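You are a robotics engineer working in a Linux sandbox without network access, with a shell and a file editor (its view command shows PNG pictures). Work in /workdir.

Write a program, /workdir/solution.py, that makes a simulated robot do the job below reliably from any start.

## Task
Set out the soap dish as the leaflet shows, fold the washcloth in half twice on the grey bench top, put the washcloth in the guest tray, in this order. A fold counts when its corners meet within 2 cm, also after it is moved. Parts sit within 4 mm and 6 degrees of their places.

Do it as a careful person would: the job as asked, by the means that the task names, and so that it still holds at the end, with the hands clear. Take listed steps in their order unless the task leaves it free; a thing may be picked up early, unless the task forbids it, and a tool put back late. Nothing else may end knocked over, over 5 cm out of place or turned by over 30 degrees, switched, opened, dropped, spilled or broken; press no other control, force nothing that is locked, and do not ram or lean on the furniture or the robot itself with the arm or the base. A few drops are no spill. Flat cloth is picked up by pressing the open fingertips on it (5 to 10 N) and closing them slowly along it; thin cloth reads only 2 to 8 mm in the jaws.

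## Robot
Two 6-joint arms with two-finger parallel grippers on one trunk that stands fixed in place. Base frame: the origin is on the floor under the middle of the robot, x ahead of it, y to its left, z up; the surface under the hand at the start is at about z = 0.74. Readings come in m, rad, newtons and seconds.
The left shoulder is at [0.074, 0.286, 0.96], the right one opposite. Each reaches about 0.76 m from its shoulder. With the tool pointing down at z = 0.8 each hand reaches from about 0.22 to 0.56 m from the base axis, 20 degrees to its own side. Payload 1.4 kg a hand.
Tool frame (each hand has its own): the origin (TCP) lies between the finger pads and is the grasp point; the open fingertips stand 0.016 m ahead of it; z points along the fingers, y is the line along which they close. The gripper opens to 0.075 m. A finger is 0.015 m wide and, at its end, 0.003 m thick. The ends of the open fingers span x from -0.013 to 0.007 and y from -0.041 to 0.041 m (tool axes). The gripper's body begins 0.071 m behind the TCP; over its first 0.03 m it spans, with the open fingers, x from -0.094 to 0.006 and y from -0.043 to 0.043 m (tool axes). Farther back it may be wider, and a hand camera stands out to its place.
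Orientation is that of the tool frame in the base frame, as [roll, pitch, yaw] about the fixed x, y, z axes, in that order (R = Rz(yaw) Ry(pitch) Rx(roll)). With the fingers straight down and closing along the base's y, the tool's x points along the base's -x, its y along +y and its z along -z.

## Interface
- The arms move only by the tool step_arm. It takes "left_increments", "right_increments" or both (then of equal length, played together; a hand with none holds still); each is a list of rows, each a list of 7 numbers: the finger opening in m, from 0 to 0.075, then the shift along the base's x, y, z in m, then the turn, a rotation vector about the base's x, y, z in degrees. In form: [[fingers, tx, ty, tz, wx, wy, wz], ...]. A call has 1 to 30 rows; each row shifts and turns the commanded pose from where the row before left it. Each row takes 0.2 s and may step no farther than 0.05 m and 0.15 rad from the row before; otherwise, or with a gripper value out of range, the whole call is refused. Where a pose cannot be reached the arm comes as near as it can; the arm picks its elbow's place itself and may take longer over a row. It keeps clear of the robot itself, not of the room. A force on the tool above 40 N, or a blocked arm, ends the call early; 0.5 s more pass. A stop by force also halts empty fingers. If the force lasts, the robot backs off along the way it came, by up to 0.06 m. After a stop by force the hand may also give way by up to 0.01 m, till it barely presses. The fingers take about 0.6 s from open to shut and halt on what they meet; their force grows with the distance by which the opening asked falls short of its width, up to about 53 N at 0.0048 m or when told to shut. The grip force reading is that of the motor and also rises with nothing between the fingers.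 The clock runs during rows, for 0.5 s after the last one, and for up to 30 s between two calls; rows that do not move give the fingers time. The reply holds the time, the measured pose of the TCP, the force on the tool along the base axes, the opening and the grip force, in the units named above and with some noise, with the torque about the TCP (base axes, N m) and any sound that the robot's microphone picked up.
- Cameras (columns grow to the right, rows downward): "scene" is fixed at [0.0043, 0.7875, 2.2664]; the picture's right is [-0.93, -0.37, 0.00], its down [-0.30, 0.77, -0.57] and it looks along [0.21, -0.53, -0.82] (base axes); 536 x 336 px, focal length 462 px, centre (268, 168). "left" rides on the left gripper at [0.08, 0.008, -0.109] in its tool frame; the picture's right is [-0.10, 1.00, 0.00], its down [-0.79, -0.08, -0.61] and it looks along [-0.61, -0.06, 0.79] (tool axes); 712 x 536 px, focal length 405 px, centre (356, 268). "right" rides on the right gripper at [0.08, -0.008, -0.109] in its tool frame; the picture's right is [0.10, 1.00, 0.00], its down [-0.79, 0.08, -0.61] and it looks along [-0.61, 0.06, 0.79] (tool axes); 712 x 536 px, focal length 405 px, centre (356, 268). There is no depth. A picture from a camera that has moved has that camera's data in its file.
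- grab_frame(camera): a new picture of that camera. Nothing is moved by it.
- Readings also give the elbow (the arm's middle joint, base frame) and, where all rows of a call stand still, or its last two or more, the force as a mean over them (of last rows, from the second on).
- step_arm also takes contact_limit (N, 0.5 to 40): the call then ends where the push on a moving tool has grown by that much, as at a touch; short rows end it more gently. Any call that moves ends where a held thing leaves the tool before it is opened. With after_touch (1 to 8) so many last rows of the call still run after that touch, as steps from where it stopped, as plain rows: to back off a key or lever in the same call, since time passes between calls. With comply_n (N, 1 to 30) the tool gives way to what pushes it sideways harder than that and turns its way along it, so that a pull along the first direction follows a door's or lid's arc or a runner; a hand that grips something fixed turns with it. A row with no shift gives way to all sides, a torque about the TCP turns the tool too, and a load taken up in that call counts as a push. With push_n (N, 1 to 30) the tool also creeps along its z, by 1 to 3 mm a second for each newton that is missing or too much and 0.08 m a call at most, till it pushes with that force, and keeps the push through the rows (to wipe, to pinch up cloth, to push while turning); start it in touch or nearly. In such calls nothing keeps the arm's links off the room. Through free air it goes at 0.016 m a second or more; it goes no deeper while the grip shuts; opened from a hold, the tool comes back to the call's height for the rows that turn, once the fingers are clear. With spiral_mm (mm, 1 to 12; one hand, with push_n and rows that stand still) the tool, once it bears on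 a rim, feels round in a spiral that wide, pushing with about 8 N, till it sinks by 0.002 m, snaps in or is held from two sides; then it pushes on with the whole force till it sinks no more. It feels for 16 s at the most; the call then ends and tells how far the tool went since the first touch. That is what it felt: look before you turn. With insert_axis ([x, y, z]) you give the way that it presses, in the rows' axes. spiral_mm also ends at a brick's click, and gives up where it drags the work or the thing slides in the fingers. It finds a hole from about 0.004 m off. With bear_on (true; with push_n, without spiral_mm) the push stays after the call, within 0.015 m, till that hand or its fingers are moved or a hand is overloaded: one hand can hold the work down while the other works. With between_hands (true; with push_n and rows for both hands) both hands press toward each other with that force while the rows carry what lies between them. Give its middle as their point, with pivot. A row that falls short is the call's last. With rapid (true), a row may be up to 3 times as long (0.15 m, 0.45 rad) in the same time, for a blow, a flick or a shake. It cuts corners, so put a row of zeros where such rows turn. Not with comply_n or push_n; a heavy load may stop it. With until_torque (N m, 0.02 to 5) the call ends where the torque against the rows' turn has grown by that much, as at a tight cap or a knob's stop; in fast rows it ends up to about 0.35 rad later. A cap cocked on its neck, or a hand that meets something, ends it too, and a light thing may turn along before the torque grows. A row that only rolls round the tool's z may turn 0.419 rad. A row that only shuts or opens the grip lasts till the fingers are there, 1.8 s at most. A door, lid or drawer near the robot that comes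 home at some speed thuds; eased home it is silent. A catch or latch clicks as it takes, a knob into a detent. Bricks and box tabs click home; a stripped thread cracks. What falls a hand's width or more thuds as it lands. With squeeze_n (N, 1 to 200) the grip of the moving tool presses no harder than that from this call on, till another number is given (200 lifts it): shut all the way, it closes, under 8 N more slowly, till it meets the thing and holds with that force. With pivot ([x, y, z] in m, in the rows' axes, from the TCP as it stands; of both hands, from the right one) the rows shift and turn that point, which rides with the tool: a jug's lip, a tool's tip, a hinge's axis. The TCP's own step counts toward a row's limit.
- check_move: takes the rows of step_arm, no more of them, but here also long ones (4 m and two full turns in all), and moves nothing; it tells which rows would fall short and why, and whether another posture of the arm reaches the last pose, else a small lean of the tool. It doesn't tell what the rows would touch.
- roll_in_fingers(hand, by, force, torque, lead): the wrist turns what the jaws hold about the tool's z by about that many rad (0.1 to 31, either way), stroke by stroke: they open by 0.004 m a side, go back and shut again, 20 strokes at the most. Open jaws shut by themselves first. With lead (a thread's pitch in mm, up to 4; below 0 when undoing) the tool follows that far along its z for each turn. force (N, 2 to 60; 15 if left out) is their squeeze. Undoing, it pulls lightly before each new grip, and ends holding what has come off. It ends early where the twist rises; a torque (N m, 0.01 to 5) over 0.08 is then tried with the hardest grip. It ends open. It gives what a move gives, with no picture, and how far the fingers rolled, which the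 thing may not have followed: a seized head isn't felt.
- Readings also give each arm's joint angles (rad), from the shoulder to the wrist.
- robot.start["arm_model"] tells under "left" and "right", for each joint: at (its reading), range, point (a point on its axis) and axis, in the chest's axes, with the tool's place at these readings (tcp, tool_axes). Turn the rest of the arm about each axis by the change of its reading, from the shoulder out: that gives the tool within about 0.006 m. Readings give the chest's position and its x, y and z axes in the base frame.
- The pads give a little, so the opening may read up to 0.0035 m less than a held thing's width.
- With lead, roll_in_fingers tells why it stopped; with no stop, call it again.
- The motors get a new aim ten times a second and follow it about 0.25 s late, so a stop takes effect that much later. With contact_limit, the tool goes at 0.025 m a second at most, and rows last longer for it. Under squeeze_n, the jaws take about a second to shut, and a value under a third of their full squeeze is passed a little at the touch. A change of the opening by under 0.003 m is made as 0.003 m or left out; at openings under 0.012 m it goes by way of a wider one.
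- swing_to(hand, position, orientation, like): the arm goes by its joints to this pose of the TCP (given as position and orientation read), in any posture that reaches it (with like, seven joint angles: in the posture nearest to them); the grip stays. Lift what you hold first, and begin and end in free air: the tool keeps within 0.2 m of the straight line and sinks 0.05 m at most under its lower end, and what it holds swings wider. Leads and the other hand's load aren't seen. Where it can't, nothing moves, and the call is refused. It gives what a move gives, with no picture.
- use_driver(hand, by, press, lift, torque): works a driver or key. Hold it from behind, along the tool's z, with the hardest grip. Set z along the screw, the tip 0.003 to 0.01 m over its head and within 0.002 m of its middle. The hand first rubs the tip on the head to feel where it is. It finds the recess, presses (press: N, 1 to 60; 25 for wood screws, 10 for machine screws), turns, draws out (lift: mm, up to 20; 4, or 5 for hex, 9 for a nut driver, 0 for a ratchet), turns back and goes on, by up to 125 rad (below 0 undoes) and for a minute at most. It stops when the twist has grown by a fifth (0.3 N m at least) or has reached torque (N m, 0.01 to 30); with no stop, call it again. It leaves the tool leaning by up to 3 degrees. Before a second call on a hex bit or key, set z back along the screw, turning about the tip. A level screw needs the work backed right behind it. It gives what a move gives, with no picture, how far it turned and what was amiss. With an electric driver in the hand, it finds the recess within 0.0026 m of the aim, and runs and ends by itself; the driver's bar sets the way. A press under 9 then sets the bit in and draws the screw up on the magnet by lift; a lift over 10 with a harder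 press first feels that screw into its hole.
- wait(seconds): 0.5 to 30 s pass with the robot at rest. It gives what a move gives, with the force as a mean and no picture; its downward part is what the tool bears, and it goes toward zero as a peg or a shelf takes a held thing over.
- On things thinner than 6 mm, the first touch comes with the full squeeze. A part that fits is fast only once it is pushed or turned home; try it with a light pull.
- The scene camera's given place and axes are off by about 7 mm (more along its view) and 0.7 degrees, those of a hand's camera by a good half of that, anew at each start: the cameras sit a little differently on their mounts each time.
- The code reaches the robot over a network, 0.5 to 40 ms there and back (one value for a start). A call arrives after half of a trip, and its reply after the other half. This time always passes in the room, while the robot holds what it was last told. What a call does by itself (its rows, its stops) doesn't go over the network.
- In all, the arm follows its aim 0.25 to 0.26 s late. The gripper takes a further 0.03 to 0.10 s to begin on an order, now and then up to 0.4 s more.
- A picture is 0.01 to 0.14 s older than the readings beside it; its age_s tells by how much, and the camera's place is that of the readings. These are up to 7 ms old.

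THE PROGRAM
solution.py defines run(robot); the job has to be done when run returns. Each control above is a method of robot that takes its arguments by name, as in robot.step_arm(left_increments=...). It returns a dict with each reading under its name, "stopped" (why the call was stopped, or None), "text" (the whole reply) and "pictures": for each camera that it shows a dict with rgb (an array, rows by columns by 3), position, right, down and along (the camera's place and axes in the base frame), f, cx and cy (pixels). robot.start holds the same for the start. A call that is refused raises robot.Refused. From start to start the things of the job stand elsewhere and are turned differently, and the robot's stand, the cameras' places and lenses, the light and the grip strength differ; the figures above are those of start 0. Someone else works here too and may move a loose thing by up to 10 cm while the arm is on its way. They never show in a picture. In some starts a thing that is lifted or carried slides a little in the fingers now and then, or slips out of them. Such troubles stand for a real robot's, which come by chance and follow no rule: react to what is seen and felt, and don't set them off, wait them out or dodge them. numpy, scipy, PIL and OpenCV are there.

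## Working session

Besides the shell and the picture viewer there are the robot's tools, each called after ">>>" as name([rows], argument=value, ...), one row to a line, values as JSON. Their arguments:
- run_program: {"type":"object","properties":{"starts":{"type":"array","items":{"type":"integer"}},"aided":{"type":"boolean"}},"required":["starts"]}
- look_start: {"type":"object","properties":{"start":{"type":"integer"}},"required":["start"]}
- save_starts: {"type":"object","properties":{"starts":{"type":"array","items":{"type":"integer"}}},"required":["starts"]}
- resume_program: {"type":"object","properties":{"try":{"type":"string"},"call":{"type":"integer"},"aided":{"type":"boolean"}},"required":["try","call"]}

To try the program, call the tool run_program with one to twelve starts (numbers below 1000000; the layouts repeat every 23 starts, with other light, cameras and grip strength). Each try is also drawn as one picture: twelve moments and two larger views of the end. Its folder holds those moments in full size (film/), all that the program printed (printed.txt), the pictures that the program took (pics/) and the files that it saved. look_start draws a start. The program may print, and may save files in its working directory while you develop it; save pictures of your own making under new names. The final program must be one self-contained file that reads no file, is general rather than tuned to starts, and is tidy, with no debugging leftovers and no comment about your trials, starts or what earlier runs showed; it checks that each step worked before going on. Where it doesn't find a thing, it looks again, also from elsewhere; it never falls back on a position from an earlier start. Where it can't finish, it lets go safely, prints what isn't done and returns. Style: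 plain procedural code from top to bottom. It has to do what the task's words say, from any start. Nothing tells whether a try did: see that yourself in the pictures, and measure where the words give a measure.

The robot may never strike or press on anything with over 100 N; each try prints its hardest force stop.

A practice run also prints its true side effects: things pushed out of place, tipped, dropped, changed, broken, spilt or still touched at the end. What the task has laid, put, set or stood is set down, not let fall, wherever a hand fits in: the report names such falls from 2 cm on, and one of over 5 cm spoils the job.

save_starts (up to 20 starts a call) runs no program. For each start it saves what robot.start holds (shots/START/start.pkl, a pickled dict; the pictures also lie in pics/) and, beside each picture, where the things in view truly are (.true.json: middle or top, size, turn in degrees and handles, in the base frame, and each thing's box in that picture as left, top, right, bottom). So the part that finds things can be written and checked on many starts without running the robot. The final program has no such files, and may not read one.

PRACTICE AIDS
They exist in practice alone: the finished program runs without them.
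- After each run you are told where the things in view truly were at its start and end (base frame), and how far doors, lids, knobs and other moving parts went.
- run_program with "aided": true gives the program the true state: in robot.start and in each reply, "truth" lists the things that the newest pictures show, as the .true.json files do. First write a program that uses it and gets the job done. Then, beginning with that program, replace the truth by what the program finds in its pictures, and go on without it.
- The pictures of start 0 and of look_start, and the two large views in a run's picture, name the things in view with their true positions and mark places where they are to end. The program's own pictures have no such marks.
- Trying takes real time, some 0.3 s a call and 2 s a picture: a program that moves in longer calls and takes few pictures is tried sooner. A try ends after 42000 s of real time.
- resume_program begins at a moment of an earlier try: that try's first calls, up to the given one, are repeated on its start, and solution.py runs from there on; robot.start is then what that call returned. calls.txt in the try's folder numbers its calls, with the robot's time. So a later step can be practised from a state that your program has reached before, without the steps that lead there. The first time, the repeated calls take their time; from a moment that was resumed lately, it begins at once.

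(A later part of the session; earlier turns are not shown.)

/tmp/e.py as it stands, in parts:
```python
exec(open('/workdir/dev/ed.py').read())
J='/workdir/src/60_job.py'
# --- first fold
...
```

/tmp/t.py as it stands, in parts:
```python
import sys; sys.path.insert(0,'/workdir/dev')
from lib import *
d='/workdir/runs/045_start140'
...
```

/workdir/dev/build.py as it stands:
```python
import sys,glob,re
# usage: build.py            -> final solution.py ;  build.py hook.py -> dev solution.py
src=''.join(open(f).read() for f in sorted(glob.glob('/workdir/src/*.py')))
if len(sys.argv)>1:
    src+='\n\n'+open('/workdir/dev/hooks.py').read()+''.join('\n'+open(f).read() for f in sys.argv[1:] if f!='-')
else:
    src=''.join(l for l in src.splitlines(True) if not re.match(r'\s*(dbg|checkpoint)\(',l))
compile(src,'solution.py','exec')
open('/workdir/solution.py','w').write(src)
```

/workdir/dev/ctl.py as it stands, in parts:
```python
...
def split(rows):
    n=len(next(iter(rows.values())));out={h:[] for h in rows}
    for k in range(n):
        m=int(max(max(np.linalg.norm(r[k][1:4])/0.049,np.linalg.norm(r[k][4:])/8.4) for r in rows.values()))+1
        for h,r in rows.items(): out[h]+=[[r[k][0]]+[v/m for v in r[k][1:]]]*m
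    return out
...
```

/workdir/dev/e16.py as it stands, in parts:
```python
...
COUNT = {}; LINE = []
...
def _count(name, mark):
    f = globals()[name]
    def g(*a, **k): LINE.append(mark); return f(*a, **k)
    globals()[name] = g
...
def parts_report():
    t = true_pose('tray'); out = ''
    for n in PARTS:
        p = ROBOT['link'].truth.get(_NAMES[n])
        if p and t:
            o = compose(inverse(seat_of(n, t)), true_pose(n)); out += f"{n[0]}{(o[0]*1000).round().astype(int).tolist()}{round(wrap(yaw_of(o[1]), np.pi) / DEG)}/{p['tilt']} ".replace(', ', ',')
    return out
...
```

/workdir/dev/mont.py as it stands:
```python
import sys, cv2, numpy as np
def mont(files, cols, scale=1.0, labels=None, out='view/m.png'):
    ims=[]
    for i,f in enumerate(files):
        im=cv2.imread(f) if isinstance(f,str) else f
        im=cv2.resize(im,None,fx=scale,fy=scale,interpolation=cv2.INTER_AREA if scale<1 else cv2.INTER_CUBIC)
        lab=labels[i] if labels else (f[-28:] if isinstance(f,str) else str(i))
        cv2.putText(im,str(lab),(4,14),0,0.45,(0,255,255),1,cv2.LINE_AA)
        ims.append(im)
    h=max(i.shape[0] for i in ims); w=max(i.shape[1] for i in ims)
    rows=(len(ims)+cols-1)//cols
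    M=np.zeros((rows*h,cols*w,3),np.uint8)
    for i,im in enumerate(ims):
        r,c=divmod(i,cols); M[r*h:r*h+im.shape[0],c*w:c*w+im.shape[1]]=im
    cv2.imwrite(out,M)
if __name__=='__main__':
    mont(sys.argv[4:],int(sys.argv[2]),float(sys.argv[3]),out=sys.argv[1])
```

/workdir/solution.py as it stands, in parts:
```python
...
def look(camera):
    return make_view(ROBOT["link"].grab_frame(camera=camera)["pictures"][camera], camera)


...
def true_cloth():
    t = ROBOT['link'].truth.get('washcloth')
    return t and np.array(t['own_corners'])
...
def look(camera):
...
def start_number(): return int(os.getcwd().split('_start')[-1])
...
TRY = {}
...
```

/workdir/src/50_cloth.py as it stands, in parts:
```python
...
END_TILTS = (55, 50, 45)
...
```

View /workdir/view/m.png

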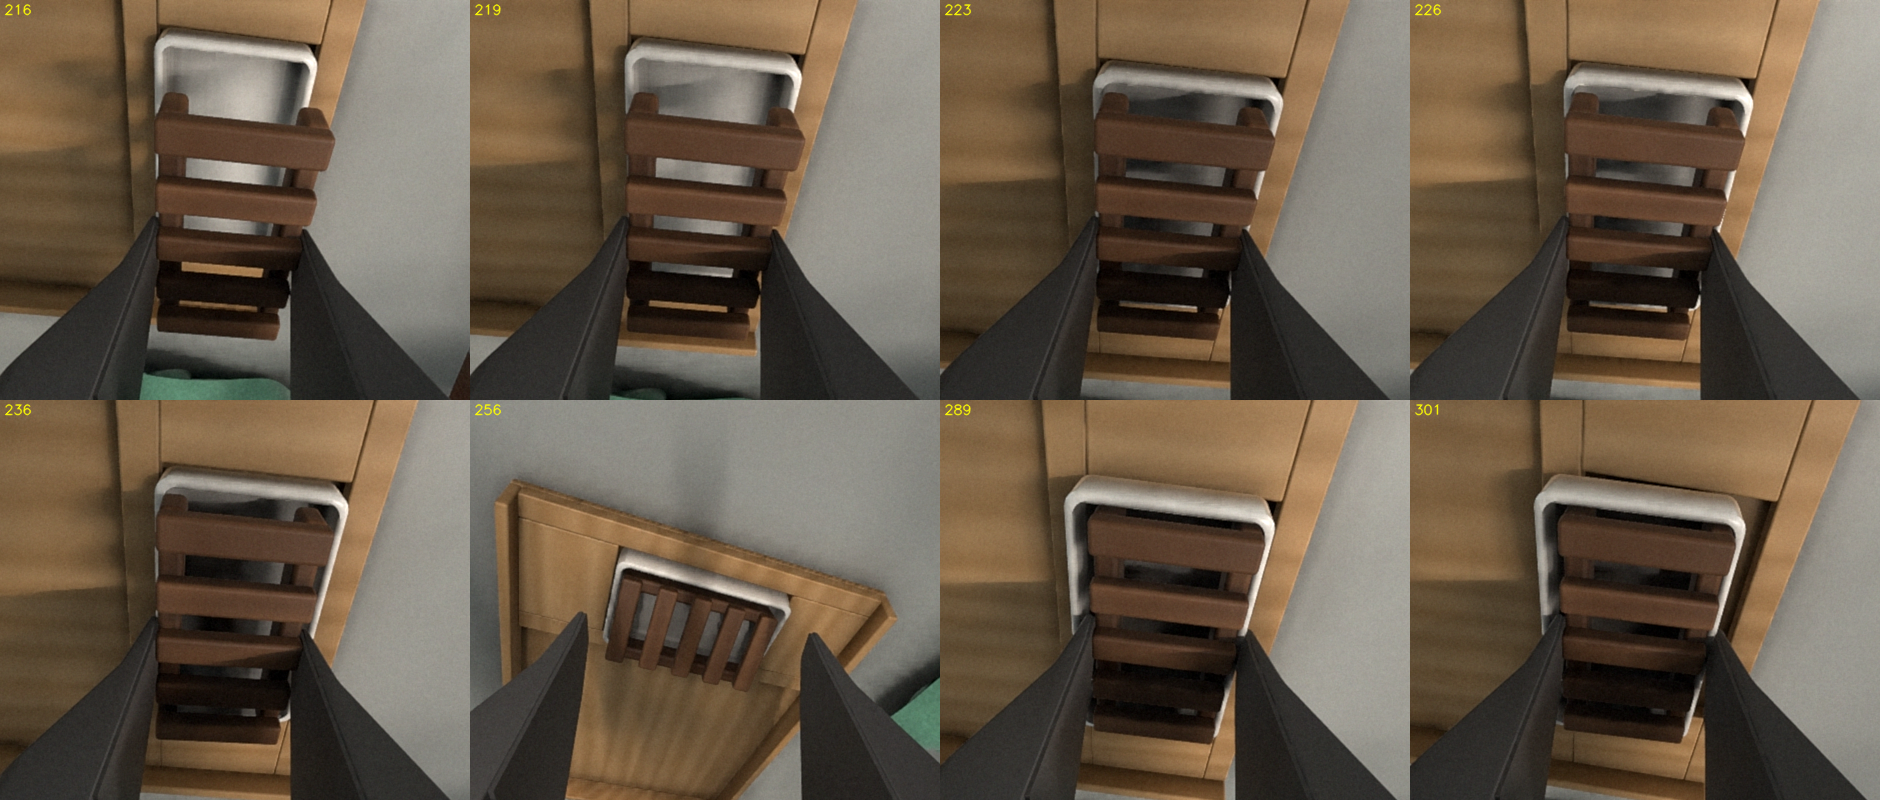

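```bash
cd /workdir; rm -r src; cp -r src_before_046 src; sed -i "s#J='/workdir/src/60_job.py'#J='src/60_job.py'#" /tmp/e.py; python3 /tmp/e.py && python3 /tmp/t.py
```

```text
88 False None [0.332 0.191 0.74 ]
94 False None [0.332 0.191 0.74 ]
114 False None [ 0.349 -0.1    0.74 ]
130 False None [ 0.351 -0.098  0.74 ]
136 False None [ 0.351 -0.098  0.74 ]
153 True [0.479 0.029 0.74 ] [ 0.434 -0.096  0.74 ]Traceback (most recent call last):
  File "/tmp/t.py", line 19, in <module>
    import time; t0=time.time(); pull_cloth_from('dish'); print(time.time()-t0)
                                 ~~~~~~~~~~~~~~~^^^^^^^^
  File "/workdir/src/50_cloth.py", line 293, in pull_cloth_from
    outline = cloth_beside(go_look(hand, position, 0.3, above=14 * DEG), name, THINGS[name])
                           ~~~~~~~^^^^^^^^^^^^^^^^^^^^^^^^^^^^^^^^^^^^^
  File "/workdir/src/30_survey.py", line 33, in go_look
    travel(hand, poses[costs.argmin()], 0.86)
    ~~~~~~^^^^^^^^^^^^^^^^^^^^^^^^^^^^^^^^^^^
  File "/workdir/src/10_arm.py", line 394, in travel
    if not path or follow({hand: path}, rest=2):
                   ~~~~~~^^^^^^^^^^^^^^^^^^^^^^
  File "/workdir/src/10_arm.py", line 305, in follow
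    if not send_commands(commands, rest, **options):
           ~~~~~~~~~~~~~^^^^^^^^^^^^^^^^^^^^^^^^^^^
  File "/workdir/src/10_arm.py", line 282, in send_commands
    if not send(rows, **options):
           ~~~~^^^^^^^^^^^^^^^^^
  File "/workdir/src/10_arm.py", line 254, in send
    reply = ROBOT["link"].step_arm(**lists, **options)
            ~~~~~^^^^^^^^
KeyError: 'link'
```

View /workdir/view/m.png

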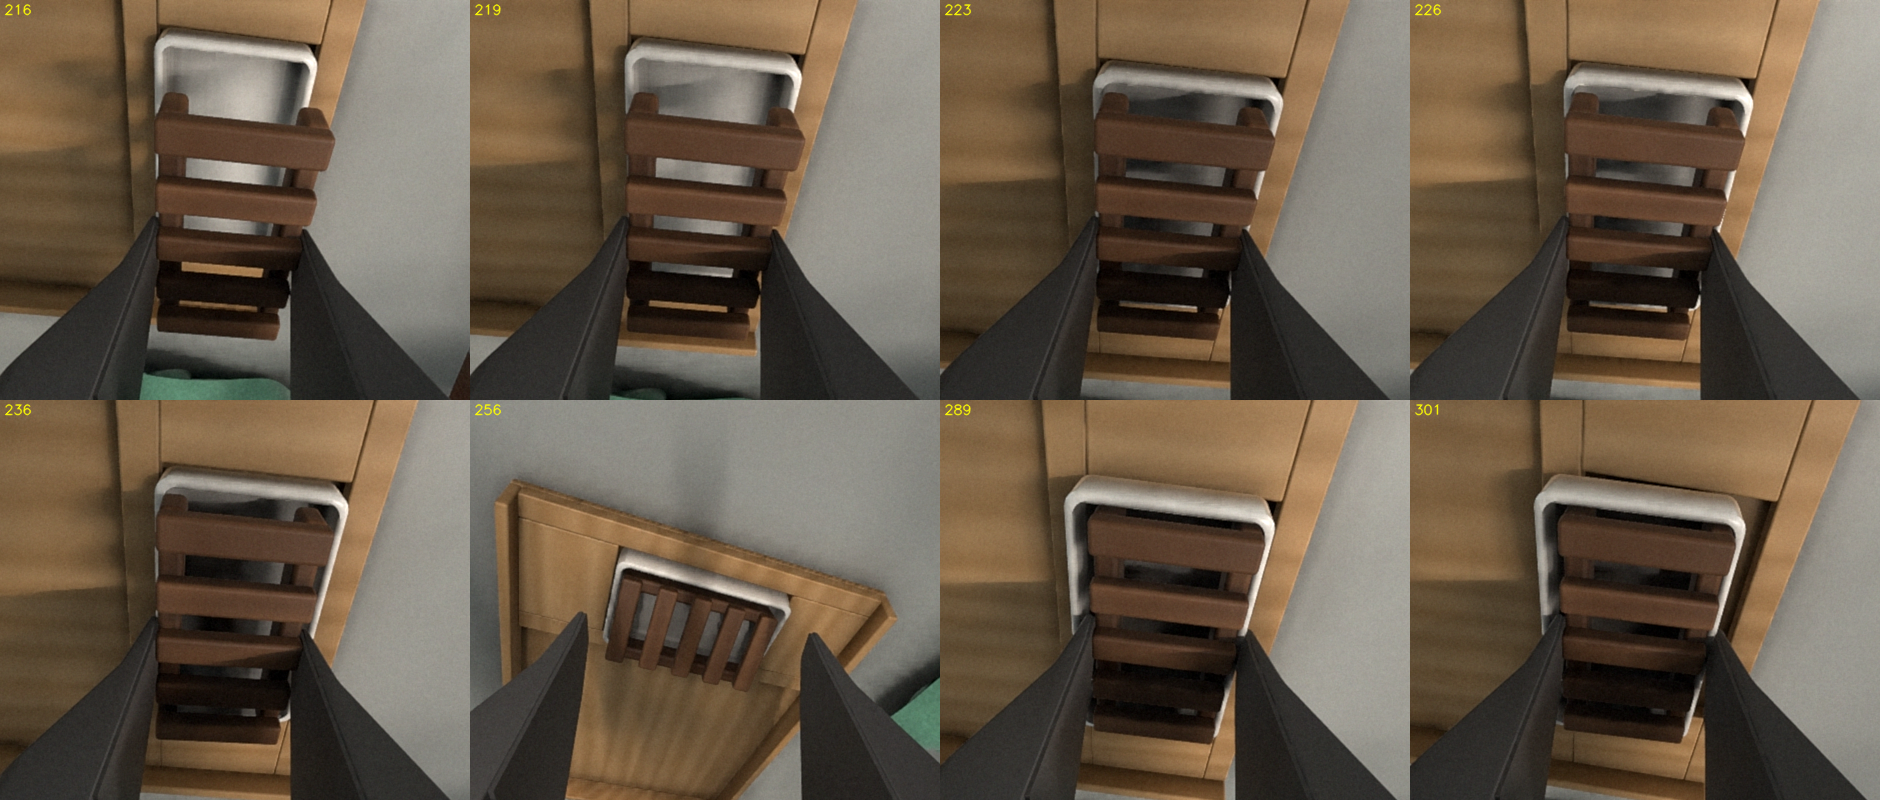

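```bash
cd /workdir; sed -i 's#^from lib import \*#exec(open("/workdir/dev/lib.py").read())#' /tmp/t.py; python3 /tmp/t.py
```

```text
88 False None [0.332 0.191 0.74 ]
94 False None [0.332 0.191 0.74 ]
114 False None [ 0.349 -0.1    0.74 ]
130 False None [ 0.351 -0.098  0.74 ]
136 False None [ 0.351 -0.098  0.74 ]
153 True [0.479 0.029 0.74 ] [ 0.434 -0.096  0.74 ]
pull cloth dish [ 0.434 -0.096  0.74 ] [ 0.446 -0.034  0.74 ] [0.2652 0.9642 0.    ]
0.23406124114990234
164 True [ 0.477  -0.0116  0.74  ] [ 0.434 -0.096  0.74 ]
181 True [0.4355 0.03   0.74  ] [ 0.431 -0.049  0.74 ]
pull cloth dish [ 0.431 -0.049  0.74 ] [0.43  0.012 0.74 ] [0.0203 0.9998 0.    ]
0.25873661041259766
189 True [0.479 0.003 0.74 ] [ 0.431 -0.049  0.74 ]
0.25 [(55, [0.55, 0.54, 0.52, 0.5]), (62, [0.44, 0.42, 0.41, 0.39]), (70, [0.26, 0.29, 0.28, 0.27]), (78, [-0.12, 0.12, 0.15, 0.15])]
0.3 [(55, [0.41, 0.54, 0.52, 0.5]), (62, [0.22, 0.41, 0.41, 0.39]), (70, [-0.07, 0.13, 0.3, 0.27]), (78, [-0.5, -0.27, -0.05, 0.15])]
0.35 [(55, [0.16, 0.32, 0.5, 0.5]), (62, [-0.08, 0.11, 0.29, 0.4]), (70, [-0.53, -0.23, -0.02, 0.19]), (78, [-0.72, -0.67, -0.49, -0.23])]
0.4 [(55, [-0.19, 0.03, 0.21, 0.38]), (62, [-0.45, -0.33, -0.05, 0.15]), (70, [-0.61, -0.56, -0.49, -0.22]), (78, [-0.78, -0.74, -0.7, -0.64])]
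```

```bash
cd /workdir; cat > dev/e20.py <<'E'
CAP = 125 * 60
_apart = corners_apart
def corners_apart(box, folds, floor=0.0):
    g = _apart(box, folds, floor); LINE.append(f'~{g * 1000:.0f}'); return g
def shift_now():
    look('scene'); c = true_cloth()[TRY['ORDER']] @ TRY['AX'] * 1000
    return f"s{(c[2, 1] + c[3, 1] - c[0, 1] - c[1, 1]) / 2:.0f},x{(c[2, 0] + c[3, 0] - c[0, 0] - c[1, 0]) / 2:.0f},i{(c[1, 0] + c[2, 0] - c[0, 0] - c[3, 0]) / 2:.0f},d{c[3, 1] - c[2, 1]:.0f}"
_cp2 = checkpoint
def checkpoint(name):
    _cp2(name)
    if name in ('quarter', 'stowed') and true_cloth() is not None: LINE.append(shift_now())
    if name == 'stowed': LINE.append(parts_report().split(' ')[-2])
_stowed = is_stowed
def is_stowed(*a):
    LINE.append('OK |' if _stowed(*a) else 'no |'); return False
_count('pull_cloth_from', 'p')
_set_out = set_out
def set_out(name):
    ok = _set_out(name)
    if not ok: LINE.append('no ' + name)
    return ok or bool(COUNT.get('survey'))
_run16 = run
def run(robot):
    global END_TILTS
    if start_number() % 2: END_TILTS = (70, 62, 55, 50, 45)
    _run16(robot)
E
python3 dev/build.py dev/e16.py dev/e20.py; cat dev/fake.py | head -60; cd dev; timeout 500 python3 fake.py 032_start61 "ROBOT['began']=time.monotonic(); SHUT[0]=0.008; b=fold_twice(); print(LINE)" 2>&1 | tail -15; python3 -m pyflakes ../solution.py 2>&1 | head
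```

```text
# offline stand-in: exact kinematics, cloth drawn as a polygon that follows a script. usage: fake.py run variant
import sys, os, pickle, glob
os.makedirs('/tmp/fake_start0', exist_ok=True); os.chdir('/tmp/fake_start0')
exec(compile(open('/workdir/solution.py').read(), '/workdir/solution.py', 'exec'))
SHUT = [0.004]
class Fake:
    class Refused(Exception): pass
    def __init__(s, run):
        s.a, t, m, si, b, n, s.truth0 = pickle.load(open(f'/workdir/runs/{run}/state_parts.pkl', 'rb'))
        ARM.update(s.a); s.cmd = {h: chain(h, s.a[h]['q'])[0] for h in HANDS}; s.w = {h: 0.05 for h in HANDS}
        s.pics = pickle.load(open(f'/workdir/shots/{int(run.split("start")[1]) % 23}/start.pkl', 'rb'))['pictures']
        s.t = 0; c = np.array(s.truth0['washcloth']['own_corners']); s.poly = np.array([c[2], c[1], c[1] + [0.02, 0.1, 0], c[3]]); s.start = s.reply(); s.low = 9
    def reply(s):
        r = {'stopped': None, 'text': '', 'time_s': s.t}
        for h in HANDS:
            r.update({h + '_position': s.cmd[h][0].tolist(), h + '_orientation': Rotation.from_matrix(s.cmd[h][1]).as_euler('xyz').tolist(), h + '_grip_width': s.w[h], h + '_contact_force': [0, 0, 0], h + '_joint angles': [0] * 7})
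        r['truth'] = [dict(s.truth0['washcloth'], lies_open=1.0, own_corners=np.tile(s.poly[0], (4, 1)).tolist())]
        return r
    def step_arm(s, **k):
        for h in HANDS:
            rows = k.get(h + '_increments', [])
            assert len(rows) <= 30 and (h + '_increments' not in k or rows)
            for row in rows:
                assert 0 <= row[0] <= 0.075 and np.linalg.norm(row[1:4]) <= 0.05 and np.linalg.norm(row[4:]) * DEG <= 0.15, row
                s.cmd[h] = s.cmd[h][0] + row[1:4], turn(np.array(row[4:]) * DEG) @ s.cmd[h][1]; s.w[h] = max(row[0], SHUT[0])
        if 'left_increments' in k and 'right_increments' in k: assert len(k['left_increments']) == len(k['right_increments'])
        s.t += 0.5 + 0.2 * max(len(k.get(h + '_increments', [])) for h in HANDS)
        return s.reply()
    def grab_frame(s, camera):
        p = dict(s.pics[camera]); im = np.full(p['rgb'].shape, 130, np.uint8)
        pose = compose(hand_pose(camera), ARM[camera]['camera']) if camera in HANDS else camera_pose(p)
        P = np.concatenate([np.linspace(a, b, 20) for a, b in zip(s.poly, np.roll(s.poly, 1, 0))]); P[:, 2] = 0.742
        u = project({'pose': pose, 'f': p['f'], 'centre': np.array([p['cx'], p['cy']]) - 0.5}, P)
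        cv2.fillPoly(im, [np.clip(u, -5000, 5000).round().astype(np.int32)], (60, 130, 90)); p['rgb'] = im
        return s.reply() | {'pictures': {camera: p}}
F = Fake(sys.argv[1]); restore(F, f'/workdir/runs/{sys.argv[1]}/state_parts.pkl')
# no friction in the stand-in
FRICTION[:] = 0; STIFFNESS[:] = 1e5
for h in HANDS: ARM[h]['lead'][:] = 0
ASKEW.update({n: np.zeros(6) for n in PARTS})
def rect(c, sx, sy): return np.array([c + [a * sx / 2, b * sy / 2, 0] for a, b in ((-1, -1), (1, -1), (1, 1), (-1, 1))])
_drape = drape
def drape(ends, way, path):
    r = _drape(ends, way, path); length = 0.25 if path[0][1] > 0.2 else 0.13; c = np.mean([p[0] for p in ends.values()], 0) - way * length / 2
    F.poly = rect(c, 0.275, 0.275) if length > 0.2 else rect(c, 0.139, 0.278)
    return r
_slide = slide
def slide(hand, grip, frame, goal, th):
    _slide(hand, grip, frame, goal, th); T = compose(goal, inverse(frame)); F.poly = T[0] + F.poly @ T[1].T
_fold_second = fold_second
def fold_second(box):
    r = _fold_second(box); F.poly = rect(F.poly.mean(0) - 0.068 * Y, 0.143, 0.136); return r
_lay = lay_in_tray
def lay_in_tray():
    y = _lay(); F.poly = well_middle() - OFF * X + rect(0 * X, 0.152, 0.146) @ yaw_matrix(y).T; return y
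OFF = 0.0
_pc = pinch_corner
def pinch_corner(hand, corner, way):
    r = _pc(hand, corner, way); dbg('  pinch_corner', hand, r, ps(hand_pose(hand))); return r
def find_tray_with(hand): pass
['s', '~2', '~3']
time 288.90000000000003 calls 453 cpu 5.281842818
python3.13: No module named pyflakes
```

```bash
cd /workdir; ls; head -c 1500 solution.py; wc -l solution.py; cat dev/e20.py
```

```text
__pycache__
dev
pics
runs
shots
solution.py
src
src_before_031
src_before_032
src_before_041
src_before_042
src_before_043
src_before_044
src_before_045
src_before_046
start0
view
"""Sets out the soap dish, folds the washcloth in half twice and lays it in the guest tray.

The arms' readings are some degrees off, so both arms are first calibrated on pictures of the
tray. Every thing is then measured again from close by before it is taken or set down, and each
step is checked in a new picture. Lengths are in m, angles in rad, places in the base frame.
"""
import time
from itertools import permutations, product

import cv2
import numpy as np
from scipy import ndimage
from scipy.optimize import least_squares
from scipy.spatial.distance import cdist
from scipy.spatial.transform import Rotation

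HANDS = ("left", "right")
OTHER = {"left": "right", "right": "left"}
BENCH_Z = 0.74
UP = np.array([0.0, 0.0, 1.0])
LEVEL = np.eye(3)
DEG = np.pi / 180
PATIENCE = 2.8 * 3600   # seconds after which the cloth isn't begun anew

ROBOT = {}    # the link to the robot, its last reply and when the job began
ARM = {}      # by hand: model, calibration and state of the command
THINGS = {}   # by name: where the thing was last measured
MARKS = {}    # by name: the things that haven't been moved since, as landmarks
SIGHTS = []   # measurements of landmarks, for the calibration
BENCH = {}    # the bench top's front and left edges
ASKEW = {}    # by name: how a seated part lies off its place, in the tray's axes


# ------------------------------------------------------------------ geometry

def turn(vector):
    return cv2.Rodrigues(np.asarray(vector, float))[0]


def turn_of(mat2734 solution.py
CAP = 125 * 60
_apart = corners_apart
def corners_apart(box, folds, floor=0.0):
    g = _apart(box, folds, floor); LINE.append(f'~{g * 1000:.0f}'); return g
def shift_now():
    look('scene'); c = true_cloth()[TRY['ORDER']] @ TRY['AX'] * 1000
    return f"s{(c[2, 1] + c[3, 1] - c[0, 1] - c[1, 1]) / 2:.0f},x{(c[2, 0] + c[3, 0] - c[0, 0] - c[1, 0]) / 2:.0f},i{(c[1, 0] + c[2, 0] - c[0, 0] - c[3, 0]) / 2:.0f},d{c[3, 1] - c[2, 1]:.0f}"
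_cp2 = checkpoint
def checkpoint(name):
    _cp2(name)
    if name in ('quarter', 'stowed') and true_cloth() is not None: LINE.append(shift_now())
    if name == 'stowed': LINE.append(parts_report().split(' ')[-2])
_stowed = is_stowed
def is_stowed(*a):
    LINE.append('OK |' if _stowed(*a) else 'no |'); return False
_count('pull_cloth_from', 'p')
_set_out = set_out
def set_out(name):
    ok = _set_out(name)
    if not ok: LINE.append('no ' + name)
    return ok or bool(COUNT.get('survey'))
_run16 = run
def run(robot):
    global END_TILTS
    if start_number() % 2: END_TILTS = (70, 62, 55, 50, 45)
    _run16(robot)
```

```bash
cd /workdir/dev; timeout 500 python3 fake.py 032_start61 "ROBOT['began']=time.monotonic(); SHUT[0]=0.008; b=fold_twice(); s=put_in_tray(b); print('RESULT', s)" 2>&1 | tail -15
```

```text
        True,  True,  True,  True,  True,  True,  True,  True,  True,  True,  True,  True,  True,  True,  True,  True,  True,  True,  True,  True,  True,  True,  True,  True,  True,  True,  True,  True,  True,  True,
        True,  True,  True,  True,  True,  True, False, False, False, False, False, False, False, False, False, False, False, False, False,  True,  True,  True,  True,  True,  True,  True,  True,  True,  True,  True,
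        True,  True,  True,  True,  True,  True,  True,  True,  True,  True,  True,  True,  True,  True,  True,  True,  True,  True,  True,  True,  True,  True,  True,  True,  True,  True,  True,  True,  True,  True,
        True,  True,  True,  True,  True,  True,  True,  True,  True,  True,  True,  True,  True,  True,  True,  True,  True,  True,  True,  True,  True,  True,  True,  True,  True,  True,  True,  True,  True,  True,
        True,  True,  True,  True,  True,  True,  True,  True,  True,  True,  True,  True,  True,  True,  True,  True,  True,  True,  True,  True,  True,  True,  True,  True,  True,  True,  True,  True,  True,  True,
        True,  True,  True,  True,  True,  True,  True,  True,  True,  True,  True,  True,  True,  True,  True,  True,  True,  True,  True,  True,  True,  True,  True,  True,  True,  True,  True,  True,  True,  True,
        True,  True,  True,  True,  True,  True,  True,  True,  True,  True,  True,  True,  True,  True,  True,  True,  True,  True,  True,  True,  True,  True,  True,  True,  True,  True,  True,  True,  True,  True,
        True,  True,  True,  True,  True,  True,  True,  True,  True,  True,  True,  True,  True,  True,  True,  True,  True,  True,  True,  True,  True,  True,  True,  True,  True,  True,  True,  True,  True,  True,
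        True,  True,  True,  True,  True,  True,  True,  True,  True,  True,  True,  True,  True,  True,  True,  True,  True,  True]), 'area': 0.0189795, 'middle': array([ 0.5407, -0.325 ,  0.74  ])}, {'pose': (array([ 0.5408, -0.3247,  0.74  ]), array([[ 0.271 ,  0.9626,  0.    ],
       [-0.9626,  0.271 ,  0.    ],
       [ 0.    ,  0.    ,  1.    ]])), 'corners': array([[ 0.4554, -0.2775,  0.74  ],
       [ 0.4939, -0.409 ,  0.74  ],
       [ 0.6251, -0.3732,  0.74  ],
       [ 0.5886, -0.2393,  0.74  ]]), 'size': array([0.1379, 0.1373]), 'stray': np.float64(0.004993715031777682), 'gaps': array([0.0004, 0.0004, 0.0004, 0.0024])})
time 386.3 calls 498 cpu 5.150487064
```

```bash
cd /workdir; cat dev/e16.py; cat src/60_job.py
```

```text
_WALL = time.time(); CAP = 100 * 60
class TimeUp(Exception): pass
_getattr = Proxy.__getattr__
def _capped(s, name):
    if time.time() - _WALL > CAP: raise TimeUp()
    return _getattr(s, name)
Proxy.__getattr__ = _capped
COUNT = {}; LINE = []
_checkpoint = checkpoint
def checkpoint(name):
    COUNT[name] = COUNT.get(name, 0) + 1
    _checkpoint(f'{name}{COUNT[name] if COUNT[name] > 1 else ""}'); dbg('WALL', round((time.time() - _WALL) / 60), 'sim', ROBOT['reply']['time_s'])
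    if name == 'parts': LINE.append(f"{ROBOT['link'].n} " + parts_report())
    if name in ('quarter', 'stowed'): corner_log(name)
    c = true_cloth()
    if c is None: return
    d = lambda i, j: np.linalg.norm((c[i] - c[j])[:2]) * 1000
    if name == 'flat': LINE.append(f"F{min(d(i, i - 1) for i in range(4)):.0f}")
    if name == 'half': LINE.append(f"H{min(max(d(0, 3), d(1, 2)), max(d(0, 1), d(2, 3))):.0f}")
    if name in ('quarter', 'stowed'): LINE.append(f"{name[0].upper()}{max(d(i, j) for i in range(4) for j in range(i)):.0f}")
def _count(name, mark):
    f = globals()[name]
    def g(*a, **k): LINE.append(mark); return f(*a, **k)
    globals()[name] = g
for _n, _m in (('spread', 's'), ('shake_out', 'k'), ('take_folded', 't'), ('lay_in_tray', 'l'), ('draw_in', 'd')): _count(_n, _m)
def parts_report():
    t = true_pose('tray'); out = ''
    for n in PARTS:
        p = ROBOT['link'].truth.get(_NAMES[n])
        if p and t:
            o = compose(inverse(seat_of(n, t)), true_pose(n)); out += f"{n[0]}{(o[0]*1000).round().astype(int).tolist()}{round(wrap(yaw_of(o[1]), np.pi) / DEG)}/{p['tilt']} ".replace(', ', ',')
    return out
def run(robot):
    try: _run(Proxy(robot))
    except TimeUp: LINE.append('time up')
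    except Exception: dbg(traceback.format_exc()); LINE.append('EXC')
    LINE.append(f'wall {(time.time() - _WALL) / 60:.0f}')
    dbg('SUMMARY', *LINE); print(*LINE)


# ------------------------------------------------------------------ the job

def see_to_cloth():
    """Folds the cloth and lays it in the tray; if it gets there untidy, takes it out and begins anew.
    Tells what is left undone, or None."""
    for tries_left in reversed(range(7)):
        box = fold_twice()
        if not box:
            return "the washcloth isn't folded, nor in the tray"
        stowed = put_in_tray(box)
        checkpoint("stowed")
        if stowed and is_stowed(*stowed):
            return None
        if stowed and (not tries_left or patience_used() > 1):
            break
        if stowed:
            shake_out(stowed[0])
    return "the washcloth doesn't lie neatly folded in the tray"


def do_job():
    """Takes the steps in their order. Tells what is left undone, or None."""
    if not survey():
        return "the tray or a part of the soap dish wasn't found, so nothing is set out or folded"
    checkpoint("survey")
    for name in PARTS:
        if not set_out(name):
            return f"the {name} isn't in its place, and the washcloth isn't folded, nor in the tray"
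        checkpoint(name)
    checkpoint("parts")
    undone = see_to_cloth()
    if not (is_seated("soap", 1.6) or is_seated("soap", 1.6) or set_out("soap")):
        return "the soap isn't in its place" + (f", and {undone}" if undone else "")
    return undone


def clear_hands():
    """Sets down whatever a hand still holds, and takes both hands away."""
    for hand in HANDS:
        if ARM[hand]["grip"] == 0 and ARM[hand]["width"] > 0.002:
            position, axes = hand_pose(hand)
            move({hand: (np.r_[position[:2], BENCH_Z + 0.008], axes)}, 0.01, touching=True, contact_limit=10)
            let_go(hand)
    for hand in HANDS:
        park(hand)


def run(robot):
    set_up(robot)
    try:
        undone = do_job()
    except robot.Refused as refusal:
        undone = f"the job was broken off, because a call was refused ({refusal})"
    clear_hands()
    print(f"Not done: {undone}." if undone else "The soap dish is set out, and the folded washcloth lies in the tray.")
```

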